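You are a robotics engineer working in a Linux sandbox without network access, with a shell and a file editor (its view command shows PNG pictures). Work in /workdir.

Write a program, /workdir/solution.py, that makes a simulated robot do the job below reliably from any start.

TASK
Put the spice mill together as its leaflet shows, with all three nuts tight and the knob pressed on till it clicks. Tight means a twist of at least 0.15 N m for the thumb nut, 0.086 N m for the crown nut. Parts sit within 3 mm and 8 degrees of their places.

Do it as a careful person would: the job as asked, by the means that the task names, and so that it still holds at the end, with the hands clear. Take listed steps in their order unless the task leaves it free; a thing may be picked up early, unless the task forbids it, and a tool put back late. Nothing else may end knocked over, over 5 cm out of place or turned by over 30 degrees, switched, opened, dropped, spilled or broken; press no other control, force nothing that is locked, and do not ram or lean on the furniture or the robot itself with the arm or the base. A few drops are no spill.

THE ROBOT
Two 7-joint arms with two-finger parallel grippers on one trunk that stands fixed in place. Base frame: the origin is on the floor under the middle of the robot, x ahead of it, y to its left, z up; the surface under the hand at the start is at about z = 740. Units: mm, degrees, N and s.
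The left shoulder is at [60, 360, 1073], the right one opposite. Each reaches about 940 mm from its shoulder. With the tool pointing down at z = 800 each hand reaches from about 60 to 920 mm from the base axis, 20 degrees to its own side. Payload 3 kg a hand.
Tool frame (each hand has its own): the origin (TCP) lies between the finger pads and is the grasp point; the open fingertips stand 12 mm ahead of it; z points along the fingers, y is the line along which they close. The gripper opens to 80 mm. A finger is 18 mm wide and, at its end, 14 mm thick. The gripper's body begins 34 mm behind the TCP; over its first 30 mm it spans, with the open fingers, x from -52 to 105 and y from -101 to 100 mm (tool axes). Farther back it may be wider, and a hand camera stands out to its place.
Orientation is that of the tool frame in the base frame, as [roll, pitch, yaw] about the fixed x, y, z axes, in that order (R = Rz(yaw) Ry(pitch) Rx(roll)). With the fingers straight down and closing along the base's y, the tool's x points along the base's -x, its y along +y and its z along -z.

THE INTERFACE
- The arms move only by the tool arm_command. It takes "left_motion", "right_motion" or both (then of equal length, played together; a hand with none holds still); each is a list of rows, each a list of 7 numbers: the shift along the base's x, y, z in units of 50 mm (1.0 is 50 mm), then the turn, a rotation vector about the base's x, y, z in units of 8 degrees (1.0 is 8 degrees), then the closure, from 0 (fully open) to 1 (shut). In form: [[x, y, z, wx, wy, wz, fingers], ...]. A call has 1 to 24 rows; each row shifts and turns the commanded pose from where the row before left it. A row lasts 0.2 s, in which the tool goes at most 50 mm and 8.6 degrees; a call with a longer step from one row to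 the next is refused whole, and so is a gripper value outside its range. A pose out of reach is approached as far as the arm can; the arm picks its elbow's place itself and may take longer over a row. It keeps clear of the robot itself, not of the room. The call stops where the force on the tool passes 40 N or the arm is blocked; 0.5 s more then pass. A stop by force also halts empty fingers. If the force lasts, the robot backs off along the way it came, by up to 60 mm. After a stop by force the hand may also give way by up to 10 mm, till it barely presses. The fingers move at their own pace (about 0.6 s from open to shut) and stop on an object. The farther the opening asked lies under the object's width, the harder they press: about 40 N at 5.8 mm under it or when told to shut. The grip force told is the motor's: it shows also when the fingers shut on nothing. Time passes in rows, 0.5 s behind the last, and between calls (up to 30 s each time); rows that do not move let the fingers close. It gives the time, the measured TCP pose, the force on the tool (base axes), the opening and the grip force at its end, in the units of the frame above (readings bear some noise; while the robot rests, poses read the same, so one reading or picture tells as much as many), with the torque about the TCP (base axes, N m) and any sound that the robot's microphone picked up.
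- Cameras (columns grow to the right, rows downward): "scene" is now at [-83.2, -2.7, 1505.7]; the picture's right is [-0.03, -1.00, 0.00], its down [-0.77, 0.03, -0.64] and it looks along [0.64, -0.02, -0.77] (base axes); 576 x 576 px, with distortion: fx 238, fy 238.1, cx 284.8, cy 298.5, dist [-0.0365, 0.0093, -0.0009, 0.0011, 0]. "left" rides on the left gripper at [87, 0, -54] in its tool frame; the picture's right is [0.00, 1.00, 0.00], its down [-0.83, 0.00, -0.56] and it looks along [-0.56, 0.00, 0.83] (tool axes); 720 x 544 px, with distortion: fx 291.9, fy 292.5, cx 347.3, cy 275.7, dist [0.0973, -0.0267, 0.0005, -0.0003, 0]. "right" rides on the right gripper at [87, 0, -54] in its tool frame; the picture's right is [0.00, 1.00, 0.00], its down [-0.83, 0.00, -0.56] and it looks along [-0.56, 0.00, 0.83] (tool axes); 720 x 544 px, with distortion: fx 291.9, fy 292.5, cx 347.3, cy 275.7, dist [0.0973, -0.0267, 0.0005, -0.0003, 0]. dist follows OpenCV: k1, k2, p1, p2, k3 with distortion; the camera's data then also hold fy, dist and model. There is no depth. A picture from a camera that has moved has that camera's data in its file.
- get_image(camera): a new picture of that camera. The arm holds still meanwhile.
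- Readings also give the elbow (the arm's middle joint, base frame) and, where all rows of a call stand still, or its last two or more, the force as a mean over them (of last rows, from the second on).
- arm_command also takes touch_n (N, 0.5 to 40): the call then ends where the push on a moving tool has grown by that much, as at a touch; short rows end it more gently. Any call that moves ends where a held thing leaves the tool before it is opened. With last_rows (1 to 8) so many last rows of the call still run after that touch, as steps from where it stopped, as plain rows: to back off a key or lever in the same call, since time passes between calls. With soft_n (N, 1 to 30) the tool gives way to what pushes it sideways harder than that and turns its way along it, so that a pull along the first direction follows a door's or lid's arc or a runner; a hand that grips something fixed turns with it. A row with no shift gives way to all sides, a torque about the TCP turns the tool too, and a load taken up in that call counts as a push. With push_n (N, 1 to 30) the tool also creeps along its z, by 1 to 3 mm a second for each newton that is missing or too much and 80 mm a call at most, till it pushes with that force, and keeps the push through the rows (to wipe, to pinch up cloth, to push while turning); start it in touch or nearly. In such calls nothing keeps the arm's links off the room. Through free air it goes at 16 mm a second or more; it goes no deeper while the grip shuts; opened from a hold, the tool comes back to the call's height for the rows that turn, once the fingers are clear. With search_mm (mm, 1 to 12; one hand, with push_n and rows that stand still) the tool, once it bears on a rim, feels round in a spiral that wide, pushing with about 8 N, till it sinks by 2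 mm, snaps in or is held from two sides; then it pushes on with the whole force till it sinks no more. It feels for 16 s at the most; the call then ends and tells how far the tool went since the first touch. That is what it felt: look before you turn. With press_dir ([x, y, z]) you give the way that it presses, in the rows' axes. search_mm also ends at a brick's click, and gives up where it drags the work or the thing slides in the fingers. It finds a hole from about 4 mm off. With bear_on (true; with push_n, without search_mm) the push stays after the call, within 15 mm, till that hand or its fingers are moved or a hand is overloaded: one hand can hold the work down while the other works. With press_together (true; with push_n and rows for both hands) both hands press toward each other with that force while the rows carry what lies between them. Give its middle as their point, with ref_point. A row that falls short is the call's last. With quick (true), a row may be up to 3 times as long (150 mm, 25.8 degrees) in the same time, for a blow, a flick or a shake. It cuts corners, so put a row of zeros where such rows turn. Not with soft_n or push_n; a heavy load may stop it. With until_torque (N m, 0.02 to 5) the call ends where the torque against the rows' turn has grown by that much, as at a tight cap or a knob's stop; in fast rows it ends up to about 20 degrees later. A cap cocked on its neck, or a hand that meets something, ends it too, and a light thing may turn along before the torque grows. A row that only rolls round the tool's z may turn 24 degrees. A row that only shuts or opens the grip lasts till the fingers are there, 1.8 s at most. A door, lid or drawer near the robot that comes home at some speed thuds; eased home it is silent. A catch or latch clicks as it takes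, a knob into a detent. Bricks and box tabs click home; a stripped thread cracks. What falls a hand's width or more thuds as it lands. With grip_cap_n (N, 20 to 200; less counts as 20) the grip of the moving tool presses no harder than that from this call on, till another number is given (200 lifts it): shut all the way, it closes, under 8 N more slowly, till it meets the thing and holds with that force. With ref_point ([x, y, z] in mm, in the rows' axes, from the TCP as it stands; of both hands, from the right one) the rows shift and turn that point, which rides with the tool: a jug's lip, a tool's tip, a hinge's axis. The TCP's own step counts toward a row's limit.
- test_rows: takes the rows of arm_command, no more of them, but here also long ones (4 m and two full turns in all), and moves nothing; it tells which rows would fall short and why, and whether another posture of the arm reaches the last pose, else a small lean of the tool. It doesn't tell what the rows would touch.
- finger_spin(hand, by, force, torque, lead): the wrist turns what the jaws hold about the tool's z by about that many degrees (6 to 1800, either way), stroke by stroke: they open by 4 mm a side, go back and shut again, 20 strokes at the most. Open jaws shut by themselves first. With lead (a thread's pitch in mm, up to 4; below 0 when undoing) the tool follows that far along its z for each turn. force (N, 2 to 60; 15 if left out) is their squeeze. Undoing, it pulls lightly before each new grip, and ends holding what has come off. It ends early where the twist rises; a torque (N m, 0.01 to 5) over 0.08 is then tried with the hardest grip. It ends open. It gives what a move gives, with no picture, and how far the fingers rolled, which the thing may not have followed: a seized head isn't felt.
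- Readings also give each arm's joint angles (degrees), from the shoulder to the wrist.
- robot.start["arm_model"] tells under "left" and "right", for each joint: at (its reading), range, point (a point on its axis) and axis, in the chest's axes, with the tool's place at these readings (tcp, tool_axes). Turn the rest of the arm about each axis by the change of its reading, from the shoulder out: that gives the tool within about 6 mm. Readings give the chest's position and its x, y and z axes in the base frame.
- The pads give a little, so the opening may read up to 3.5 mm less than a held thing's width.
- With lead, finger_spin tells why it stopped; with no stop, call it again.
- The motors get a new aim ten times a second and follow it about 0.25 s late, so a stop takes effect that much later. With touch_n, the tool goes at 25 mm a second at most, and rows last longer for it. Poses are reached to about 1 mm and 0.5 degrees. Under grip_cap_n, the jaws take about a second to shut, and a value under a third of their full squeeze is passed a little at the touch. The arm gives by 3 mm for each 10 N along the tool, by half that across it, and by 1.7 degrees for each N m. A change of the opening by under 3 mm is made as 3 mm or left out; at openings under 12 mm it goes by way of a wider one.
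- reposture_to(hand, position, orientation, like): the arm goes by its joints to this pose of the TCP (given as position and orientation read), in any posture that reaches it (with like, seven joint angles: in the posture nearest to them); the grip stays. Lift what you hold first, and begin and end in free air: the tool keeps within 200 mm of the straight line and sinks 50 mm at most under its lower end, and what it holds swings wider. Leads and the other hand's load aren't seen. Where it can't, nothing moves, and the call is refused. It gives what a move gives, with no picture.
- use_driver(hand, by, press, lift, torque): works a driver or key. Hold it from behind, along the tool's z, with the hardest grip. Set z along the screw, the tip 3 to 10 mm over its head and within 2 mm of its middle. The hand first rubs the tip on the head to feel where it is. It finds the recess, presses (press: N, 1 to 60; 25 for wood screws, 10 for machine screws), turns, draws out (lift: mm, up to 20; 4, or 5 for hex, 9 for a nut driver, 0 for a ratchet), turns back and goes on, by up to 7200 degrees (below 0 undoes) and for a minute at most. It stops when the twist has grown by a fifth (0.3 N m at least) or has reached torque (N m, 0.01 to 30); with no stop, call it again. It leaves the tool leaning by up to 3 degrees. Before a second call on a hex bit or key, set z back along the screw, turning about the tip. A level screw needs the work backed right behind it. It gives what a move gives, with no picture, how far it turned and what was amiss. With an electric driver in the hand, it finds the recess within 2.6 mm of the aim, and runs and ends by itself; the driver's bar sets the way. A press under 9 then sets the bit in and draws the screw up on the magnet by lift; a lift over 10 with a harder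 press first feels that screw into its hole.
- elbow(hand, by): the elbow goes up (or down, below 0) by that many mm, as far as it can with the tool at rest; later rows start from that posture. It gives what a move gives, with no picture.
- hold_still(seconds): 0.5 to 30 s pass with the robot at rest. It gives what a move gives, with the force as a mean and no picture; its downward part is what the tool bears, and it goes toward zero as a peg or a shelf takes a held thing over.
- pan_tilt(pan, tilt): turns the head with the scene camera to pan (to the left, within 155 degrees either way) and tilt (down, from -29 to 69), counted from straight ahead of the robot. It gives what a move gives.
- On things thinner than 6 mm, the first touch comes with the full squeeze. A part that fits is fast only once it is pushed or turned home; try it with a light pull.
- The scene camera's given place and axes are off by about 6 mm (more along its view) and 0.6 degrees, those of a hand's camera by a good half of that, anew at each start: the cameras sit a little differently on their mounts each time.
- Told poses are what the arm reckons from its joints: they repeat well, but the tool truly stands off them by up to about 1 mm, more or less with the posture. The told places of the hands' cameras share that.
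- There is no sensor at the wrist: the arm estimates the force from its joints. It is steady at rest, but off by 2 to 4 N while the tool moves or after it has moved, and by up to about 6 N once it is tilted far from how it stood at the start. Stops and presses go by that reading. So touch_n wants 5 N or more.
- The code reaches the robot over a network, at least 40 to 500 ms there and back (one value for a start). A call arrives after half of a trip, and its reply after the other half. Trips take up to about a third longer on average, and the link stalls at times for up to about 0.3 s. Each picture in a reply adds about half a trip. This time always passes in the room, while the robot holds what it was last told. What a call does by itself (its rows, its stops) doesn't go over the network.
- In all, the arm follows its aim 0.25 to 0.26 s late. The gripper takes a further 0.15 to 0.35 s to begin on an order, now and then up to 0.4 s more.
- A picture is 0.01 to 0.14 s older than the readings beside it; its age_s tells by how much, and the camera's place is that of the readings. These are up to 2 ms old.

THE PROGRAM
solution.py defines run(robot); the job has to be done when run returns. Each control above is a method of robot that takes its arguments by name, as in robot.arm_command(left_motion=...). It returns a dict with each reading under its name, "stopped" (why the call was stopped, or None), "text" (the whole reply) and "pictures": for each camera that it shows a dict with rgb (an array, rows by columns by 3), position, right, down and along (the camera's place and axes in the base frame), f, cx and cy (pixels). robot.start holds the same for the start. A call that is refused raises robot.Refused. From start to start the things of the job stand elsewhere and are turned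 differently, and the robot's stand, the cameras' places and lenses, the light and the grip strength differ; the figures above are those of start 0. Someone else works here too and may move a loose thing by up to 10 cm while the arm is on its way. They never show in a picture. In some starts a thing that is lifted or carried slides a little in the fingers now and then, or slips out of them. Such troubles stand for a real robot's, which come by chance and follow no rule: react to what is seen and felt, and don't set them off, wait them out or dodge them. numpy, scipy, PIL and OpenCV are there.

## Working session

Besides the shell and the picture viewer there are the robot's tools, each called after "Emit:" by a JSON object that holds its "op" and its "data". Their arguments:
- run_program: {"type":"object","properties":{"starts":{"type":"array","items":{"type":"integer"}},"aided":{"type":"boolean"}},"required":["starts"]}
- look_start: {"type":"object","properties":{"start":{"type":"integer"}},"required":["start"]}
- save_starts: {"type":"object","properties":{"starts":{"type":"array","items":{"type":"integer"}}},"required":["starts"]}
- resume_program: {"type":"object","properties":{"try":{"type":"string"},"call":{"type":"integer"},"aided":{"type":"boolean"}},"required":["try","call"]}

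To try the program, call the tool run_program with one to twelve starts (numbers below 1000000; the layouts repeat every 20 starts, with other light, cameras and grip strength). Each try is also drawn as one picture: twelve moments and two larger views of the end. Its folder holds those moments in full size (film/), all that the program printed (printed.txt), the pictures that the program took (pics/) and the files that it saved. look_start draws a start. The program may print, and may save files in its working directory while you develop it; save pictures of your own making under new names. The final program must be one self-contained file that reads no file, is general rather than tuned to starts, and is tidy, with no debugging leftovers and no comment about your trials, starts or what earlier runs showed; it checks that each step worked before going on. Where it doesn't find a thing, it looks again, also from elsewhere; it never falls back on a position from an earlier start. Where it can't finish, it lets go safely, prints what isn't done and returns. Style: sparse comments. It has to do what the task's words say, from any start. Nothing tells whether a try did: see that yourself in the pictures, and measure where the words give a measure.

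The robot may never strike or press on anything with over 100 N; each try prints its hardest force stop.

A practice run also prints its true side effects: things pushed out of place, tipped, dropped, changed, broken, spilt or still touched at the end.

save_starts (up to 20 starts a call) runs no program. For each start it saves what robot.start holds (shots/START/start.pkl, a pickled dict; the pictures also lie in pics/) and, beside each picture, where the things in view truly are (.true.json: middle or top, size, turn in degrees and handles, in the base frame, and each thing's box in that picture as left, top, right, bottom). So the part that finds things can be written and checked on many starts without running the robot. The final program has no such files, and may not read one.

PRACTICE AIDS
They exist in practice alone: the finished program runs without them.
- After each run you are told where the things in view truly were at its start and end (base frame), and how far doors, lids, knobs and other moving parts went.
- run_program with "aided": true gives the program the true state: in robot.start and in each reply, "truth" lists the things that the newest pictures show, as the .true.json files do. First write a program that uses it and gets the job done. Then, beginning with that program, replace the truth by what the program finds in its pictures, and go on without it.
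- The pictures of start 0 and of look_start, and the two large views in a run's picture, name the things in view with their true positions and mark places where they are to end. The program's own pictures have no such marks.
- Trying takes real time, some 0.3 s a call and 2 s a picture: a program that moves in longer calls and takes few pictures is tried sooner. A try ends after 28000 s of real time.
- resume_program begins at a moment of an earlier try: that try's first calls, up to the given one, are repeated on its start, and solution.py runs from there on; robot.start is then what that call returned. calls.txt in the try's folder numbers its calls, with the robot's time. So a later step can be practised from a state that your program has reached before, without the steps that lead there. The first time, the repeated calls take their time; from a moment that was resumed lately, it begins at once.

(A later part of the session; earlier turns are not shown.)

```bash
cd /workdir && wc -l src/* && cat build.sh && cat src/a_shapes.py
```

```text
  269 src/a_shapes.py
  177 src/b_vision.py
  128 src/c_arm.py
  109 src/d_bench.py
   35 src/dev.py
   11 src/ex1.py
   26 src/ex2.py
   24 src/ex3.py
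   18 src/ex4.py
   17 src/ex5.py
   38 src/ex6.py
   20 src/ex7.py
   17 src/ex8.py
   38 src/ex_base.py
   28 src/exlib.py
  214 src/f_hands.py
   81 src/g_steps.py
 1250 total
#!/bin/bash
cd /workdir; cat src/[a-z]_*.py ${1:+src/dev.py} "$@" > solution.py; python3 -m py_compile solution.py
"""Assembles the spice mill in the order of its leaflet. Units: mm, degrees, N."""
import functools
import itertools

import cv2
import numpy as np
from scipy.optimize import linear_sum_assignment
from scipy.spatial.transform import Rotation

TABLE = 740.0
UP = np.array([0.0, 0.0, 1.0])


class Failed(Exception):
    """A step did not work."""


# ---------------------------------------------------------------- poses

def frame(position=(0, 0, 0), rotation=None):
    pose = np.eye(4)
    pose[:3, 3] = position
    if rotation is not None:
        pose[:3, :3] = rotation
    return pose


def shift(x=0.0, y=0.0, z=0.0):
    return frame((x, y, z))


def turn(x=0.0, y=0.0, z=0.0):
    return frame(rotation=Rotation.from_rotvec([x, y, z], degrees=True).as_matrix())


def standing(x, y, yaw=0.0, height=0.0):
    return shift(x, y, TABLE + height) @ turn(z=yaw)


def inverse(pose):
    return frame(-pose[:3, :3].T @ pose[:3, 3], pose[:3, :3].T)


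def apply(pose, points):
    return np.asarray(points, float) @ pose[:3, :3].T + pose[:3, 3]


def spot(pose):
    return pose[:3, 3].copy()


def bearing(vector):
    return float(np.degrees(np.arctan2(vector[1], vector[0])))


def yaw_of(pose):
    return bearing(pose[:3, 0])


def tilt_of(pose):
    return float(np.degrees(np.arccos(np.clip(pose[2, 2], -1, 1))))


def heading(angle):
    return np.array([np.cos(np.radians(angle)), np.sin(np.radians(angle)), 0.0])


def wrap(angle, period=360.0):
    return (angle + period / 2) % period - period / 2


def norm(vector):
    return float(np.linalg.norm(vector))


def apart(a, b):
    return norm(a[:2, 3] - b[:2, 3])


def rotation_between(a, b):
    return Rotation.from_matrix(b[:3, :3] @ a[:3, :3].T).as_rotvec(degrees=True)


def tool_at(position, yaw, pitch=0.0):
    """The camera looks toward yaw; a positive pitch swings the fingers that way too."""
    return frame(position) @ turn(z=yaw) @ turn(y=180 - pitch)


# ---------------------------------------------------------------- shapes

class Block:
    def __init__(self, x0, x1, y0, y1, z0, z1):
        self.low, self.high = np.sort([[x0, y0, z0], [x1, y1, z1]], axis=0).astype(float)

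    def distance(self, points):
        out = np.maximum(self.low - points, points - self.high)
        return np.linalg.norm(np.maximum(out, 0), axis=-1) + np.minimum(out.max(-1), 0)

    def skin(self, step):
        lines = [np.linspace(a, b, int(np.ceil((b - a) / step)) + 1) for a, b in zip(self.low, self.high)]
        points = np.stack(np.meshgrid(*lines), -1).reshape(-1, 3)
        return points[self.distance(points) > -0.01]


class Round:
    def __init__(self, z0, z1, r0, r1=None, at=(0, 0), outline=False):
        self.z0, self.z1, self.r0, self.r1 = z0, z1, r0, r0 if r1 is None else r1
        self.at, self.outline = np.array(at, float), outline

    def distance(self, points):
        z = points[..., 2]
        radial = np.linalg.norm(points[..., :2] - self.at, axis=-1) - np.interp(z, [self.z0, self.z1], [self.r0, self.r1])
        axial = np.maximum(self.z0 - z, z - self.z1)
        return np.hypot(np.maximum(radial, 0), np.maximum(axial, 0)) + np.minimum(np.maximum(radial, axial), 0)

    def skin(self, step):
        shares = np.linspace(0, 1, int(np.ceil((self.z1 - self.z0) / step)) + 1)
        rings = [(self.r0 + (self.r1 - self.r0) * s, self.z0 + (self.z1 - self.z0) * s) for s in shares]
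        return np.vstack([circle(r, z, max(6, int(6.3 * r / step)), self.at)[:, :3] for r, z in rings])

    def silhouette(self, eye):
        away = eye[:2] - self.at
        slope = (self.r1 - self.r0) / (self.z1 - self.z0)
        cosine = (self.r0 + slope * (eye[2] - self.z0)) / max(norm(away), 1e-6)
        if abs(cosine) > 0.95:
            return []
        sides = [heading(bearing(away) + s * np.degrees(np.arccos(cosine)))[:2] for s in (1, -1)]
        count = int(np.clip((self.z1 - self.z0) / 1.5, 3, 14))
        return [line([*(self.at + u * self.r0), self.z0], [*(self.at + u * self.r1), self.z1], count) for u in sides]


def line(a, b, count=10):
    """Edge samples, each a point and its tangent."""
    a, b = np.array(a, float), np.array(b, float)
    shares = (np.arange(count)[:, None] + 0.75) / (count + 0.5)
    return np.hstack([a + (b - a) * shares, np.tile((b - a) / norm(b - a), (count, 1))])


def circle(radius, z, count=32, at=(0, 0)):
    a = np.linspace(0, 2 * np.pi, count, endpoint=False)
    return np.column_stack([at[0] + radius * np.cos(a), at[1] + radius * np.sin(a), z + 0 * a, -np.sin(a), np.cos(a), 0 * a])


def chain(corners, z, step):
    return np.vstack([line([*a, z], [*b, z], max(3, int(norm(np.subtract(a, b)) / step)))
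                      for a, b in zip(corners, corners[1:])])


def rectangle(x0, x1, y0, y1, z, step):
    return chain([(x0, y0), (x1, y0), (x1, y1), (x0, y1), (x0, y0)], z, step)


def both_ends(edges):
    return np.vstack([edges, edges * [-1, -1, 1, -1, -1, 1]])


class Shape:
    """Solids for hiding and collisions, edges for fitting; period is its symmetry about z (0: round)."""

    def __init__(self, solids, edges=(), voids=(), period=0):
        self.solids, self.voids, self.period = solids, voids, period
        self.edges = np.vstack(edges) if len(edges) else np.zeros((0, 6))
        self.skin = np.vstack([s.skin(8) for s in solids])
        self.low, self.high = self.skin.min(0), self.skin.max(0)
        self.height = self.high[2]
        self.radius = np.linalg.norm(self.skin[:, :2], axis=1).max()

    def distance(self, points):
        distance = np.min([s.distance(points) for s in self.solids], axis=0)
        for void in self.voids:
            distance = np.maximum(distance, -void.distance(points))
        return distance

    def contour(self, eye):
        sides = [e for s in self.solids if isinstance(s, Round) and s.outline for e in s.silhouette(eye)]
        return np.vstack([self.edges] + sides)


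def bored(height, radius, bore, extra=()):
    return Shape([Round(0, height, radius, outline=height > 10)],
                 [circle(radius - 0.15, height, 36), circle(bore, height, 24), *extra], [Round(-1, height + 1, bore)])


LID = 78.0
BUSH = 64.0
TIP = 152.0
STUDS = ((58.3, -58.3), (-58.3, 58.3))
CRANK_THROW = 72.0

SHAPES = {
    'box': Shape(
        [Block(-85, 85, -85, 85, 0, 8), Block(-69, 69, -69, 69, 8, 70), Block(-76, 76, -76, 76, 70, LID)]
        + [Round(LID, 96, 3, at=s, outline=True) for s in STUDS],
        [rectangle(-76, 76, -76, 76, LID, 6), rectangle(-85, 85, -85, 85, 8, 14),
         both_ends(chain([(-23.1, 4.2), (-23.1, 23.1), (23.1, 23.1), (23.1, 4.2)], LID, 3)),
         both_ends(chain([(23.1, 4.2), (29.2, 4.2), (29.2, -4.2), (23.1, -4.2)], LID, 2)),
         circle(7.5, BUSH, 20), circle(4.5, BUSH, 14)],
        [Block(-23.1, 23.1, -23.1, 23.1, 70, 80), Block(-29.2, 29.2, -4.2, 4.2, 70, 80),
         Block(-17, 17, -17, 17, 60, 72), Block(-30.3, 30.3, -70, 36, 9, 48)], period=180),
    'drawer': Shape(
        [Block(-29, 29, 0, 100, 0, 35), Block(-32, 32, -8, 0, 0, 39.5), Block(-9, 9, -29, -8, 10, 28)],
        [chain([(29, 2), (29, 100), (-29, 100), (-29, 2)], 35, 4), rectangle(-25, 25, 4, 96, 35, 5),
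         chain([(32, 0), (32, -8), (-32, -8), (-32, 0)], 39.5, 3)],
        [Block(-25, 25, 4, 96, 4, 40)], period=360),
    'block': Shape([Block(-30, 30, -30, 30, 0, 22)], [rectangle(-30, 30, -30, 30, 22, 4)], period=90),
    'spindle': Shape(
        [Round(0, 16, 4.2, outline=True), Round(16, 18, 7.5), Round(18, 84, 4.5, outline=True),
         Block(-3.2, 3.2, -3.2, 3.2, 84, 92), Round(92, 103, 2.9, outline=True)],
        [circle(7.5, 18, 24)], period=90),
    'square': Shape(
        [Block(-3.2, 3.2, -3.2, 3.2, 85, 92), Round(92, 103, 2.9, outline=True)],
        [rectangle(-3.2, 3.2, -3.2, 3.2, 92, 0.8)]
        + [line((x, y, 85.5), (x, y, 92), 7) for x in (-3.2, 3.2) for y in (-3.2, 3.2)], period=90),
    'cone': Shape([Round(0, 6, 14.9), Round(6, 20, 14.9, 11.5, outline=True)],
                  [circle(11.5, 20, 36), circle(4.75, 20, 24), circle(14.9, 0, 20)], [Round(-1, 21, 4.75)]),
    'ring': Shape(
        [Round(0, 16, 22.3), Block(-28.1, 28.1, -3.55, 3.55, 0, 8)],
        [circle(22.2, 16, 44), circle(16.65, 16, 36),
         both_ends(chain([(22.5, 3.55), (28.1, 3.55), (28.1, -3.55), (22.5, -3.55)], 7.8, 1.2))],
        [Round(-1, 17, 16.65)], period=180),
    'spacer': bored(20, 8, 4.7),
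    'hopper': Shape(
        [Round(0, 3, 34), Round(3, 34, 26, 43.6), Block(-93.4, 93.4, -10.9, 10.9, 0, 3.4),
         Block(-40, 40, -6, 6, 30, 36), Round(30, 42, 10.5)],
        [circle(43.6, 34.2, 44), circle(40.5, 34.2, 36), circle(10.5, 41.8, 24), circle(4.85, 41.8, 20),
         both_ends(chain([(46, 10.9), (93.4, 10.9), (93.4, -10.9), (46, -10.9)], 3.4, 3.5)),
         both_ends(circle(3.9, 3.4, 12, (82.5, 0))),
         both_ends(line((13, 6, 36), (38, 6, 36), 7)), both_ends(line((13, -6, 36), (38, -6, 36), 7))],
        [Round(3, 34.1, 23, 40.5)], period=180),
    'thumb nut': Shape([Round(0, 4, 6), Round(4, 14, 12.2, outline=True)], [circle(12.1, 14, 36), circle(2.8, 14, 20)]),
    'washer': bored(5, 11, 4.7),
    'collar': bored(8, 18.8, 4.75),
    'crank': Shape(
        [Block(-10, 82, -9, 9, 0, 8), Round(8, 20, 3, at=(CRANK_THROW, 0), outline=True)],
        [rectangle(-10, 82, -9, 9, 7.8, 2.5), rectangle(-3.5, 3.5, -3.5, 3.5, 8, 1.4)], period=360),
    'crown nut': Shape([Round(0, 12, 11.4, outline=True), Round(12, 16, 10.5, 8.5), Round(16, 19, 8.5, 3)],
                       [circle(11.3, 12, 40), circle(11.4, 0, 24)]),
    'knob': Shape(
        [Round(0, 13, 9.3, outline=True), Round(13, 18, 9.3, 13, outline=True),
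         Round(18, 29, 13, outline=True), Round(29, 34, 13, 7.6, outline=True)],
        [circle(9.2, 0, 20), circle(3, 0, 10), circle(9.3, 13, 16), circle(13, 29, 20), circle(7.6, 34, 16)]),
}


WRIST = Shape([Round(-70, -35, 45, 75), Round(-35, 70, 75)])
FAR = 30.0


def gap(a, pose_a, b, pose_b):
    """The distance between two shapes, counted up to FAR."""
    least = FAR
    for one, other, relative in ((a, b, inverse(pose_b) @ pose_a), (b, a, inverse(pose_a) @ pose_b)):
        points = apply(relative, one.skin)
        points = points[((points > other.low - FAR) & (points < other.high + FAR)).all(1)]
        if len(points):
            least = min(least, float(other.distance(points).min()))
    return least


@functools.lru_cache(None)
def hand_shape(width):
    """The gripper in its tool frame: z runs along the fingers."""
    w = width / 2
    fingers = [b for s in (1, -1) for b in (
        Block(-9, 9, s * w, s * (w + 14), -5, 12), Block(-9.5, 9.5, s * (w + 9), s * (w + 21), -15, -5),
        Block(-10.5, 10.5, s * (w + 12), s * (w + 27), -34, -15))]
    return Shape(fingers + [
        Block(-21, 21, -101, 101, -105, -34), Block(-53, -21, -17, 17, -82, -43), Block(21, 75, -6, 6, -97, -70),
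        Block(73, 110, -16, 16, -84, -47), Round(-250, -105, 47)])
```

```bash
cd /workdir && cat src/b_vision.py src/c_arm.py
```

```text
# ---------------------------------------------------------------- fitting shapes to pictures

MARCH = np.concatenate([[1.0, 1.8, 2.8, 4.0], np.arange(6.0, 130.0, 3.0)])


class View:
    """One picture. mount corrects the told camera pose; hiders are (shape, pose) that stand in the way."""

    def __init__(self, picture, mount=np.eye(4), tool=None, width=80):
        self.picture, self.tool = picture, tool
        self.hand = [] if tool is None else [(hand_shape(width), tool)]
        self.hiders = []
        self.told = frame(picture['position'], np.column_stack([picture['right'], picture['down'], picture['along']]))
        self.pose = self.told @ mount
        self.size = np.array(picture['rgb'].shape[1::-1])
        self.image = cv2.GaussianBlur(np.log(picture['rgb'].astype(np.float32) + 25), (0, 0), 0.7)
        self.floor = 0.025 + 2 * float(np.median(np.linalg.norm(np.diff(self.image[::4], axis=1), axis=2)))
        self.tensors = {}

    def pixels(self, points):
        p = (points - self.pose[:3, 3]) @ self.pose[:3, :3]
        depth = np.maximum(p[..., 2], 1.0)
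        x, y = np.clip(p[..., 0] / depth, -1.7, 1.7), np.clip(p[..., 1] / depth, -1.4, 1.4)
        k1, k2, p1, p2, k3 = self.picture['dist']
        r2 = x * x + y * y
        r = np.minimum(r2, 2.6)
        radial = 1 + r * (k1 + r * (k2 + r * k3))
        u = self.picture['f'] * (x * radial + 2 * p1 * x * y + p2 * (r2 + 2 * x * x)) + self.picture['cx']
        v = self.picture['fy'] * (y * radial + p1 * (r2 + 2 * y * y) + 2 * p2 * x * y) + self.picture['cy']
        return np.stack([u, v], -1)

    def within(self, pixels):
        return ((pixels > 4) & (pixels < self.size - 5)).all(-1)

    def sample(self, pixels, image=None):
        image = self.image if image is None else image
        flat = pixels.reshape(-1, 2).astype(np.float32)
        padded = np.resize(flat, (-(-len(flat) // 512) * 512, 2)).reshape(-1, 512, 2)
        values = cv2.remap(image, padded, None, cv2.INTER_LINEAR, borderMode=cv2.BORDER_REPLICATE)
        return values.reshape(-1, image.shape[2])[:len(flat)].reshape(*pixels.shape[:-1], image.shape[2])

    def scale(self, point):
        """Millimetres per pixel at a point."""
        return max(float((point - spot(self.pose)) @ self.pose[:3, 2]), 30.0) / self.picture['f']

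    def sees(self, points, own=None):
        eye = spot(self.pose)
        rays = eye - points
        length = np.linalg.norm(rays, axis=1, keepdims=True)
        rays = rays / length
        seen = self.within(self.pixels(points))
        if own is not None:
            shape, pose = own
            seen &= shape.distance(apply(inverse(pose), points[:, None] + MARCH[:, None] * rays[:, None])).min(1) > -0.45
        shares = np.linspace(0, 1, 40)[:, None]
        for shape, pose in self.hand + self.hiders:
            local, local_eye = apply(inverse(pose), points), apply(inverse(pose), eye)
            way = (local_eye - local) / length
            ends = (np.stack([shape.low - 1, shape.high + 1])[:, None] - local) / np.where(way == 0, 1e-9, way)
            near = np.maximum(ends.min(0).max(1), 1.5)
            far = np.minimum(ends.max(0).min(1), length[:, 0] - 32)
            hit = seen & (far > near)
            if hit.any():
                steps = near[hit, None, None] + shares * (far - near)[hit, None, None]
                seen[hit] = shape.distance(local[hit, None] + steps * way[hit, None]).min(1) > 0.3
        return seen

    def edges(self, shape, pose):
        """The shape's edge samples that show in this picture, in the shape's frame."""
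        edges = shape.contour(apply(inverse(pose), spot(self.pose)))
        return edges[self.sees(apply(pose, edges[:, :3]), (shape, pose))]

    def normals(self, points, tangents):
        pixels = self.pixels(points)
        along = self.pixels(points + 0.1 * tangents) - pixels
        along /= np.linalg.norm(along, axis=-1, keepdims=True) + 1e-9
        return pixels, np.stack([-along[..., 1], along[..., 0]], -1)

    def strength(self, pixels, normals, blur):
        """From 0 to 1: how clearly an edge with these normals runs through these pixels."""
        if blur not in self.tensors:
            gx, gy = (cv2.Sobel(self.image, cv2.CV_32F, *order, scale=0.125) for order in ((1, 0), (0, 1)))
            tensor = np.dstack([(gx * gx).sum(2), (gx * gy).sum(2), (gy * gy).sum(2)])
            self.tensors[blur] = cv2.GaussianBlur(tensor, (0, 0), blur)
        xx, xy, yy = np.moveaxis(self.sample(pixels, self.tensors[blur]), -1, 0)
        across = xx * normals[..., 0] ** 2 + 2 * xy * normals[..., 0] * normals[..., 1] + yy * normals[..., 1] ** 2
        across, along = np.sqrt(np.maximum(across, 0)), np.sqrt(np.maximum(xx + yy - across, 0))
        return np.maximum(across - along, 0) / (across + 2 * self.floor) * self.within(pixels)

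    def snap(self, pixels, normals, reach):
        """The offset along each normal to the nearest clear edge, and a weight for it."""
        offsets = np.arange(-reach - 1, reach + 1.01, 0.5)
        along = normals[:, None, ::-1] * [1, -1]
        track = pixels[:, None] + offsets[:, None] * normals[:, None]
        profile = sum(self.sample(track + k * along) for k in (-1, 0, 1)) / 3
        slope, offsets = np.linalg.norm(profile[:, 2:] - profile[:, :-2], axis=2), offsets[1:-1]
        peak = (slope[:, 1:-1] >= slope[:, :-2]) & (slope[:, 1:-1] >= slope[:, 2:])
        best = np.argmax(peak * slope[:, 1:-1] * np.exp(-0.5 * (offsets[1:-1] / (0.7 * reach)) ** 2), 1)
        rows = np.arange(len(best))
        a, b, c = (slope[rows, best + k] for k in range(3))
        found = offsets[best + 1] + 0.5 * np.clip(0.5 * (a - c) / (a - 2 * b + c - 1e-9), -1, 1)
        return found, peak[rows, best] * np.clip((b - 0.5 * self.floor) / (1.5 * self.floor), 0, 1)


def rate(views, shape, pose, moves, blur):
    """The edge score of the shape after each of the moves, which are poses in its own frame."""
    total, count = np.zeros(len(moves)), 0
    poses = pose @ np.asarray(moves)
    for view in views:
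        edges = view.edges(shape, pose)
        if len(edges) < 8:
            continue
        points = edges[:, :3] @ poses[:, :3, :3].transpose(0, 2, 1) + poses[:, None, :3, 3]
        tangents = edges[:, 3:] @ poses[:, :3, :3].transpose(0, 2, 1)
        total += view.strength(*view.normals(points, tangents), blur).sum(1)
        count += len(edges)
    return total / max(count, 40)


def sweep(views, shape, pose, reach, step, yaws=(0,), axes=np.eye(3)[:2]):
    """The best pose on a grid along two axes and over the yaws, with its score."""
    offsets = np.arange(-np.floor(reach / step), np.floor(reach / step) + 1) * step
    grid = np.array([a * axes[0] + b * axes[1] for a in offsets for b in offsets if np.hypot(a, b) <= reach + step / 2])
    blur = round(float(np.clip(0.5 * step / min(v.scale(spot(pose)) for v in views), 0.6, 4)) * 2) / 2
    best = (-1.0, pose)
    for yaw in yaws:
        start = turn(z=yaw) @ frame(rotation=pose[:3, :3])
        start[:3, 3] = pose[:3, 3]
        moves = np.tile(np.eye(4), (len(grid), 1, 1))
        moves[:, :3, 3] = grid @ start[:3, :3]
        scores = rate(views, shape, start, moves, blur)
        if scores.max() > best[0]:
            best = (float(scores.max()), start @ moves[scores.argmax()])
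    return best[1], best[0]


FLAT = (20, 20, 0.01, 0.01, 0.01, 20)


def refine(views, shape, pose, spread=FLAT, axes=np.eye(3), pivot=(0, 0, 0), reaches=(3, 2, 1.5, 1.5), mount=False):
    """Fits the pose to the edges. spread holds the prior's three shifts and turns along axes; with mount, the
    camera's seat is fitted too. Returns the pose and the share of the edge samples that found their edge."""
    weight = 1 / np.square([*spread] + ([3, 3, 3, 0.4, 0.4, 0.4] if mount else []))
    total, support = np.zeros(len(weight)), 0.0
    for reach in reaches:
        centre = apply(pose, pivot)
        rows, gaps, trust = [], [], []
        for view in views:
            edges = view.edges(shape, pose)
            if not len(edges):
                continue
            points = apply(pose, edges[:, :3])
            pixels, normals = view.normals(points, edges[:, 3:] @ pose[:3, :3].T)
            found, clear = view.snap(pixels, normals, reach)
            pull = np.column_stack([((view.pixels(points + 0.1 * e) - pixels) * normals).sum(1) * 10 for e in np.eye(3)])
            row = [pull @ axes, np.radians(np.cross(points - centre, pull)) @ axes]
            if mount:
                row += [-pull @ view.pose[:3, :3], -np.radians(np.cross(points - spot(view.pose), pull)) @ view.pose[:3, :3]]
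            rows.append(np.hstack(row))
            gaps.append(found)
            trust.append(clear)
        if sum(map(len, rows)) < 12:
            return pose, 0.0
        rows, gaps, trust = np.vstack(rows), np.concatenate(gaps), np.concatenate(trust)
        step = np.zeros(len(weight))
        for _ in range(6):
            w = trust / (1 + ((gaps - rows @ step) / (reach / 3)) ** 2)
            step = np.linalg.solve(rows.T @ (rows * w[:, None]) + np.diag(weight), rows.T @ (w * gaps) - weight * total)
        total += step
        support = float((trust * (abs(gaps - rows @ step) < 0.9)).sum() / max(len(trust), 30))
        pose = frame(centre + axes @ step[:3]) @ turn(*(axes @ step[3:6])) @ frame(-centre) @ pose
        if mount:
            for view in views:
                view.pose = view.pose @ frame(step[6:9]) @ turn(*step[9:])
    return pose, support


# ---------------------------------------------------------------- one arm

SHOULDERS = {'left': np.array([60.0, 360.0, 1073.0]), 'right': np.array([60.0, -360.0, 1073.0])}
OPEN = 80.0


class Arm:
    def __init__(self, robot, side):
        self.robot, self.side = robot, side
        self.sign = 1 if side == 'left' else -1
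        self.shoulder = SHOULDERS[side]
        self.reading = robot.start
        self.aim = self.pose
        self.opening = OPEN
        self.mount = np.eye(4)
        self.stopped = None
        self.load = self.hold = self.sight = None
        self.parked = False

    @property
    def pose(self):
        rotation = Rotation.from_euler('xyz', self.reading[self.side + '_orientation'], degrees=True)
        return frame(self.reading[self.side + '_position'], rotation.as_matrix())

    @property
    def force(self):
        return np.array(self.reading[self.side + '_contact_force'], float)

    @property
    def torque(self):
        return np.array(self.reading[self.side + '_ft_torque'], float)

    @property
    def width(self):
        return float(self.reading[self.side + '_grip_width'])

    def wrist_angle(self, pose):
        """The turn of the last joint, about; it ranges from -209 to 119."""
        wrist = spot(pose) - 150 * pose[:3, 2]
        return wrap(self.sign * (bearing(pose[:3, 1]) - 90 - bearing(wrist - self.shoulder)) + 45) - 45

    def wrist(self, pose):
        along = pose[:3, 2]
        flange = spot(pose) - 207 * along
        inward = self.shoulder - flange
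        inward -= (inward @ along) * along
        return flange + 88 * inward / norm(inward)

    def reaches(self, pose, margin=8.0):
        stretch = norm(self.wrist(pose) - self.shoulder)
        return 260 < stretch < 712 - margin and abs(self.wrist_angle(pose) + 45) < 160 - margin

    def strain(self, pose):
        """How awkward the pose is: a twisted wrist, a stretched arm, fingers that point back at the robot."""
        backward = max(-pose[:3, 2] @ heading(bearing(spot(pose) - self.shoulder)), 0)
        return abs(self.wrist_angle(pose) + 30) / 40 + norm(self.wrist(pose) - self.shoulder) / 150 + 12 * backward

    def rows(self, start, poses):
        steps = [[*((spot(b) - spot(a)) / 50), *(rotation_between(a, b) / 8)] for a, b in zip([start] + poses, poses)]
        return [[0.0 if abs(v) < 1e-6 else float(v) for v in step] + [1 - self.opening / OPEN] for step in steps]

    def call(self, name, **arguments):
        self.reading = getattr(self.robot, name)(**arguments)
        self.stopped = self.reading['stopped']
        return self.reading

    def play(self, poses, opening=None, **options):
        """Runs through the poses, a row each. Returns whether it got to the end."""
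        if opening is not None:
            self.opening = float(np.clip(opening, 0, OPEN))
        for first in range(0, len(poses), 24):
            batch = poses[first:first + 24]
            self.call('arm_command', **{self.side + '_motion': self.rows(self.aim, batch)}, **options)
            self.aim, self.parked = batch[-1], False
            short = self.side + ' hand out of reach' in self.reading['text']
            if self.stopped or short or 'push_n' in options or 'soft_n' in options:
                self.aim = self.pose
            if self.stopped or short:
                return False
        return True

    def way(self, start, goal, step=45.0):
        """Poses from start to goal in a straight line, the wrist turning the way that its joint allows."""
        yaws = [bearing(p[:3, 1]) - 90 for p in (start, goal)]
        swing = wrap(bearing(spot(goal) - self.shoulder) - bearing(spot(start) - self.shoulder))
        about = self.sign * (self.wrist_angle(goal) - self.wrist_angle(start)) + swing
        yaw = about + wrap(yaws[1] - yaws[0] - about)
        leans = [turn(z=-y) @ frame(rotation=p[:3, :3]) for y, p in zip(yaws, (start, goal))]
        lean = rotation_between(*leans)
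        travel = spot(goal) - spot(start)
        count = int(max(1, np.ceil(norm(travel) / step), np.ceil((abs(yaw) + norm(lean)) / 8.2)))
        return [frame(spot(start) + travel * s) @ turn(z=yaws[0] + yaw * s) @ turn(*(lean * s)) @ leans[0]
                for s in np.arange(1, count + 1) / count]

    def move(self, *goals, step=45.0, opening=None, **options):
        poses, start = [], self.aim
        for goal in goals:
            poses += self.way(start, goal, step)
            start = goal
        return self.play(poses, opening, **options)

    def slide(self, offset, **options):
        return self.move(frame(offset) @ self.aim, **options)

    def settle(self, goal, within=0.25, tries=5):
        """Works off what joint friction leaves of the way to goal, sideways and in the turn."""
        for _ in range(tries):
            gap, twist = spot(goal) - spot(self.pose), rotation_between(self.pose, goal)
            if norm(gap[:2]) < within and abs(gap[2]) < 0.8 and norm(twist) < 0.4:
                break
            twist = np.clip(twist, -2, 2) * (0.7 if norm(twist) > 0.25 else 0)
            aim = frame(spot(self.aim) + 0.8 * np.clip(gap, -3, 3)) @ turn(*twist) @ frame(rotation=self.aim[:3, :3])
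            self.play([aim, aim])

    def grip(self, opening, **options):
        self.play([self.aim], opening, **options)
        for _ in range(3):
            width = self.width
            self.play([self.aim])
            if abs(self.width - width) < 0.3:
                break
        return self.width

    def view(self):
        picture = self.robot.get_image(camera=self.side)['pictures'][self.side]
        return View(picture, self.mount, self.pose, round(self.width))
```

```bash
cd /workdir && cat src/d_bench.py src/f_hands.py
```

```text
# ---------------------------------------------------------------- the table and what stands on it

class Thing:
    def __init__(self, name, pose, shape=None):
        self.name, self.pose, self.shape = name, pose, shape or SHAPES[name]
        self.seat = None


def raised(pose, by):
    return shift(z=by) @ pose


def rolled(pose, by):
    return frame(spot(pose)) @ turn(z=by) @ frame(rotation=pose[:3, :3])


def lean_of(tool):
    return 180 - tilt_of(tool)


class Bench:
    """Knows where things are and moves the arms among them."""

    CRUISE = TIP + 16

    def __init__(self, robot):
        self.robot = robot
        self.arms = [Arm(robot, 'left'), Arm(robot, 'right')]
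        self.things, self.fixtures = [], []

    def named(self, name):
        return [t for t in self.things if t.name == name]

    @property
    def box(self):
        return self.named('box')[0]

    @property
    def mill(self):
        return [self.box] + [t for t in self.things if t.seat is not None]

    def set_box(self, pose):
        self.box.pose = pose
        for thing in self.mill[1:]:
            thing.pose = pose @ thing.seat

    def obstacles(self, skip=()):
        held = [arm.load for arm in self.arms]
        return [t for t in self.things + self.fixtures if t not in skip and t not in held]

    def room(self, shape, pose, skip=()):
        return min([FAR] + [gap(shape, pose, t.shape, t.pose) for t in self.obstacles(skip)
                            if apart(pose, t.pose) < norm(shape.high - shape.low) + t.shape.radius + 2 * FAR])

    def clearance(self, arm, tool, opening, skip=()):
        """The distance of hand and wrist from everything else; only the fingers may come near the table."""
        hand, wrist = hand_shape(round(opening)), arm.wrist(tool)
        bulk = apply(tool, hand.skin[hand.skin[:, 2] < -30])
        return min(bulk[:, 2].min() - TABLE + 2, wrist[2] - 65 - TABLE,
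                   self.room(hand, tool, skip), self.room(WRIST, frame(wrist), skip))

    def lowest(self, arm, tool):
        points = [apply(tool, hand_shape(round(arm.opening)).skin)]
        if arm.load:
            points.append(apply(tool @ arm.hold, arm.load.shape.skin))
        return np.vstack(points)[:, 2].min() - TABLE

    def passable(self, arm, poses, margin):
        return all(arm.reaches(p, -4) and self.clearance(arm, p, arm.opening) > margin
                   and (not arm.load or self.room(arm.load.shape, p @ arm.hold) > margin) for p in poses)

    def route(self, arm, goal):
        """Corner poses of a free way to goal: up, across and down."""
        start = arm.aim
        floor = max(start[2, 3], goal[2, 3])
        if apart(start, goal) > 70:
            floor = max([floor] + [p[2, 3] + self.CRUISE - self.lowest(arm, p) for p in (start, goal)])
        for margin, back, lift in itertools.product((15, 6), (0, 60, 140), (0, 30, 70, 120)):
            ends = [raised(p, floor + lift - p[2, 3]) for p in (start, goal)]
            inner = [frame(back * heading(bearing(arm.shoulder - spot(p)))) @ p for p in ends] if back else []
            corners = [ends[0], *inner, ends[1]]
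            if self.passable(arm, [p for a, b in zip(corners, corners[1:]) for p in arm.way(a, b, 30)][:-1], margin):
                return corners + [goal]
        raise Failed('there is no free way for the %s hand' % arm.side)

    def travel(self, arm, goal, opening=None, alone=True):
        for other in self.arms:
            if alone and other is not arm:
                self.park(other)
        if opening is not None:
            arm.opening = opening
        if not arm.move(*self.route(arm, goal)):
            raise Failed('the %s hand was stopped on its way: %s' % (arm.side, arm.stopped or 'out of reach'))

    def park(self, arm):
        if not arm.parked:
            self.travel(arm, tool_at([430, 440 * arm.sign, TABLE + 280], 0), alone=False)
            arm.parked = True

    def hide(self, views, target, skip=()):
        """Tells the views what may stand between them and the target."""
        for view in views:
            view.hiders = [(t.shape, t.pose) for t in self.things + self.fixtures
                           if t is not target and t not in skip and t not in [a.load for a in self.arms]]
            view.hiders += [(a.load.shape, view.tool @ a.hold) for a in self.arms
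                            if a.load and a.load is not target and view.tool is not None]
        return views


# ---------------------------------------------------------------- picking and putting down

ALL_ROUND = tuple(range(0, 360, 15))
ALONG, ACROSS = (0, 180), (90, 270)
PITCHES = (0, 15, -15, 24, -30, -42)

# a standing part's grips: x, y and the fingertips' height in its frame, its width there, the hand's yaws;
# the first is the one that it is fitted with
GRIPS = {
    'drawer': [((0, 15, 15), 58, ACROSS), ((0, 50, 22), 58, ACROSS), ((0, 85, 22), 58, ACROSS),
               ((0, -2, 29), 12, ALONG), ((0, 98, 20), 4, ALONG)],
    'spindle': [((0, 0, 63), 9, ALONG + ACROSS), ((0, 0, 63), 9, ALL_ROUND)],
    'cone': [((0, 0, 2), 29.5, ALL_ROUND)],
    'ring': [((0, 0, 8.5), 44.6, ALL_ROUND)],
    'spacer': [((0, 0, 8), 15.5, ALL_ROUND)],
    'hopper': [((0, 0, 32.5), 21, ALONG), ((0, 0, 37), 21, ALL_ROUND)],
    'thumb nut': [((0, 0, 6.5), 24, ALL_ROUND)],
    'washer': [((0, 0, 1.2), 22, ALL_ROUND)],
    'collar': [((0, 0, 1.5), 37.6, ALL_ROUND)],
    'crank': [((18, 0, 1.5), 18, ALONG), ((36, 0, 1.5), 18, ALONG), ((55, 0, 1.5), 18, ALONG), ((72, 0, 9), 6, ACROSS)],
    'crown nut': [((0, 0, 3), 22.8, ALL_ROUND)],
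    'knob': [((0, 0, 17), 26, ALL_ROUND)],
}
# a part on its side: the height of its axis, where along the axis it is gripped, the fingertips' height
LYING = {'knob': (13, 27, 6)}


def lies(pose):
    return 45 < tilt_of(pose) < 135


def lying(name, x, y, yaw):
    """On its side, with its middle at x, y and its bottom toward yaw."""
    return standing(x, y, yaw, LYING[name][0]) @ turn(y=-90) @ shift(z=-SHAPES[name].height / 2)


def grasp_at(anchor, yaw, pitch):
    """The tool pose whose pads are centred over the anchor and reach down to it."""
    sine, cosine = np.sin(np.radians(pitch)), np.cos(np.radians(pitch))
    return anchor @ tool_at(-3.5 * sine * heading(yaw) + (12 * cosine + 8.5 * abs(sine)) * UP, yaw, pitch)


class Grasp:
    def __init__(self, arm, hold, span, opening, merit):
        self.arm, self.hold, self.span, self.opening, self.merit = arm, hold, span, opening, merit


class Handling(Bench):
    def grasps(self, thing, pose, pitches=(0,), any_grip=True):
        """The free grasps of the thing at this pose, best first."""
        if lies(pose):
            radius, station, tips = LYING[thing.name]
            grips = [(standing(*apply(pose, (0, 0, station))[:2], bearing(-pose[:3, 2]), tips), 2 * radius, ALONG)]
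        else:
            grips = [(pose @ shift(*point), span, yaws) for point, span, yaws in GRIPS[thing.name][:9 if any_grip else 1]]
        found = []
        for rank, (anchor, span, yaws) in enumerate(grips):
            for arm, yaw, pitch in itertools.product(self.arms, yaws, pitches):
                tool = grasp_at(anchor, yaw, pitch)
                if not arm.reaches(tool):
                    continue
                for opening in (min(span + 20, OPEN), span + 9):
                    room = self.clearance(arm, tool, opening, [thing])
                    if room > 2.5:
                        room = min(room, *(self.clearance(arm, raised(tool, z), opening, [thing]) for z in (25, 55)))
                    if room > 6 or room < -6:
                        break
                if room > 2.5:
                    merit = min(room, 14) - rank - abs(pitch) / 6 - arm.strain(tool)
                    found.append(Grasp(arm, inverse(tool) @ pose, span, opening, merit))
        return sorted(found, key=lambda grasp: -grasp.merit)

    def vantage(self, arm, tool, heights, rolls=(0,)):
        """The first free pose above the tool pose from which its place can be seen."""
        for back, height, roll in itertools.product((0, 35, 70), heights, rolls):
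            pose = frame(back * heading(bearing(arm.shoulder - spot(tool)))) @ rolled(raised(tool, height), roll)
            if arm.reaches(pose, 4) and self.passable(arm, [pose], 10):
                return pose
        raise Failed('there is no place to look from')

    def two_looks(self, arm, tool, far, near):
        """Two pictures of the tool pose's place from different sides, the second from straight above it."""
        side = 1 if wrap(yaw_of(arm.aim) - yaw_of(tool)) > 0 else -1
        for heights, rolls in ((far, (70 * side, -70 * side, 45 * side, -45 * side, 0)), (near, (0,))):
            self.travel(arm, self.vantage(arm, tool, heights, rolls))
            yield arm.view()

    def measure(self, views, thing, reach=6.0):
        """Fits the thing near its known pose. Returns the pose and its support."""
        self.hide(views, thing)
        yaws = range(-12, 13, 4) if thing.shape.period or lies(thing.pose) else (0,)
        pose, _ = sweep(views, thing.shape, thing.pose, reach, 1.0, yaws)
        return refine(views, thing.shape, pose, (20, 20, 0.7, 0.01, 0.01, 20 if len(yaws) > 1 else 0.01))

    def see_load(self, arm, views):
        """Fits the held thing; returns its pose in the tool frame and the support."""
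        view = views[-1]
        view.hiders = []
        pivot = spot(inverse(arm.hold) @ shift(z=3.5))
        pose, support = refine([view], arm.load.shape, view.tool @ arm.hold, (3, 0.3, 3, 0.3, 4, 0.3), view.tool[:3, :3],
                               pivot, (6, 4, 3, 2, 1.5, 1.5))
        return inverse(view.tool) @ pose, support

    def pick(self, thing, grasp):
        arm = grasp.arm
        arm.opening = grasp.opening
        tool = thing.pose @ inverse(grasp.hold)
        top = self.CRUISE - self.lowest(arm, tool)
        views = list(self.two_looks(arm, tool, (top, top + 30), (45, 70, 100, top)))
        pose, support = self.measure(views, thing)
        self.note('found', thing, views, pose, support)
        if support < 0.4:
            raise Failed('the %s is not where it was' % thing.name)
        thing.pose = pose
        tool = pose @ inverse(grasp.hold)
        over = raised(tool, min(thing.shape.height + 4 - self.lowest(arm, tool), arm.aim[2, 3] - tool[2, 3]))
        arm.move(raised(tool, arm.aim[2, 3] - tool[2, 3]), over, step=20)
        if not arm.move(tool, touch_n=10):
            raise Failed('the hand met something at the %s' % thing.name)
        arm.settle(tool)
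        if abs(arm.grip(0) - grasp.span + 1) > 3:
            raise Failed('the %s is not in the fingers' % thing.name)
        arm.load, arm.hold = thing, inverse(arm.pose) @ pose
        arm.hold[1, 3] = grasp.hold[1, 3]
        views = [arm.view()]
        seen, support = self.see_load(arm, views)
        self.note('held', thing, views, arm.pose @ seen, support, arm.pose @ arm.hold)
        arm.sight = inverse(arm.hold) @ seen
        if not arm.slide([0, 0, 30], step=10):
            raise Failed('the %s could not be lifted' % thing.name)
        return arm

    def check_load(self, arm, views):
        """Follows a slide of the held thing in the fingers."""
        seen, support = self.see_load(arm, views)
        hold = seen @ inverse(arm.sight)
        self.note('carried', arm.load, views[-1:], arm.pose @ hold, support, arm.pose @ arm.hold)
        if norm(spot(hold) - spot(arm.hold)) > 1.0 or norm(rotation_between(hold, arm.hold)) > 2.5:
            arm.hold = hold

    def let_go(self, arm, extra=12.0):
        thing = arm.load
        thing.pose = arm.pose @ arm.hold
        arm.grip(arm.width + extra)
        arm.load = None
        arm.slide([0, 0, max(thing.pose[2, 3] - TABLE + thing.shape.height + 12 - self.lowest(arm, arm.aim), 20)], step=15)

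    def put_down(self, arm, pose):
        tool = pose @ inverse(arm.hold)
        self.travel(arm, raised(tool, 45))
        self.check_load(arm, [arm.view()])
        arm.slide([0, 0, pose[2, 3] - (arm.pose @ arm.hold)[2, 3] - 0.5], touch_n=6)
        if (arm.pose @ arm.hold)[2, 3] > pose[2, 3] + 4:
            raise Failed('something is in the way of the %s' % arm.load.name)
        thing = arm.load
        self.let_go(arm)
        thing.pose = shift(z=pose[2, 3] - thing.pose[2, 3]) @ thing.pose

    def resting_places(self, thing, upright, reserved):
        """Poses on free spots of the table, the handiest first."""
        spots = np.array([(x, y, TABLE) for x in range(340, 761, 20) for y in range(-400, 401, 20)], float)
        middle = (thing.shape.low + thing.shape.high) / 2 * [1, 1, 0]
        size = max(np.linalg.norm((thing.shape.skin - middle)[:, :2], axis=1).max(), thing.shape.height / 2)
        spare = np.full(len(spots), 45.0)
        for other in self.obstacles([thing]) + reserved:
            distance = np.min([other.shape.distance(apply(inverse(other.pose), spots + z * UP)) for z in (3, 20)], axis=0)
            spare = np.minimum(spare, distance - size - (30 if other.shape.height > 60 else 0))
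        cost = np.linalg.norm(spots - spot(thing.pose), axis=1) / 20 + np.linalg.norm(spots[:, :2] - (470, 0), axis=1) / 10 - spare
        chosen = []
        for index in np.argsort(cost):
            if spare[index] > 14 and all(norm(spots[index] - other) > 55 for other in chosen):
                chosen.append(spots[index])
                for yaw in range(0, 360, 30):
                    if upright:
                        yield standing(*spots[index, :2], yaw) @ frame(-middle)
                    else:
                        yield lying(thing.name, *spots[index, :2], yaw)

    def find_move(self, thing, grasps, upright, reserved, wanted):
        """A grasp and a resting place that it can bring the thing to."""
        for _, places in itertools.groupby(self.resting_places(thing, upright, reserved), lambda p: tuple(
                apply(p, (thing.shape.low + thing.shape.high) / 2).round(-1))):
            moves = [(g.merit - g.arm.strain(p @ inverse(g.hold)), g, p) for p in places for g in grasps
                     if g.arm.reaches(p @ inverse(g.hold), 25)]
            refused = []
            for _, grasp, pose in sorted(moves, key=lambda move: -move[0])[:40]:
                tool = pose @ inverse(grasp.hold)
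                if id(pose) in refused or len(refused) > (6 if thing.shape.period or not upright else 0):
                    continue
                if self.clearance(grasp.arm, tool, grasp.span + 14, [thing]) > 4:
                    if wanted(pose):
                        return grasp, pose
                    refused.append(id(pose))
        return None

    def set_aside(self, thing, wanted=None, reserved=()):
        """Takes the thing, by any grasp, to a free place; a lying one is stood up if that can be done from there."""
        wanted = wanted or (lambda pose: self.grasps(thing, pose, any_grip=False))
        reserved = list(reserved)
        move = None
        if lies(thing.pose):
            move = self.find_move(thing, self.tipping(thing, thing.pose), True, reserved, wanted)
            wanted = lambda pose: self.tipping(thing, pose)
        for pitches in (PITCHES[:1], PITCHES[1:3], PITCHES[3:]):
            move = move or self.find_move(thing, self.grasps(thing, thing.pose, pitches)[:12], not lies(thing.pose), reserved, wanted)
        if not move:
            raise Failed('the %s cannot be taken from where it is' % thing.name)
        self.put_down(self.pick(thing, move[0]), move[1])

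    def tipping(self, thing, pose):
        """The grasps that can stand a lying thing up: the fingers slant toward its bottom."""
        return [grasp for grasp in self.grasps(thing, pose, (30,)) if grasp.hold[2, 2] < 0]
```

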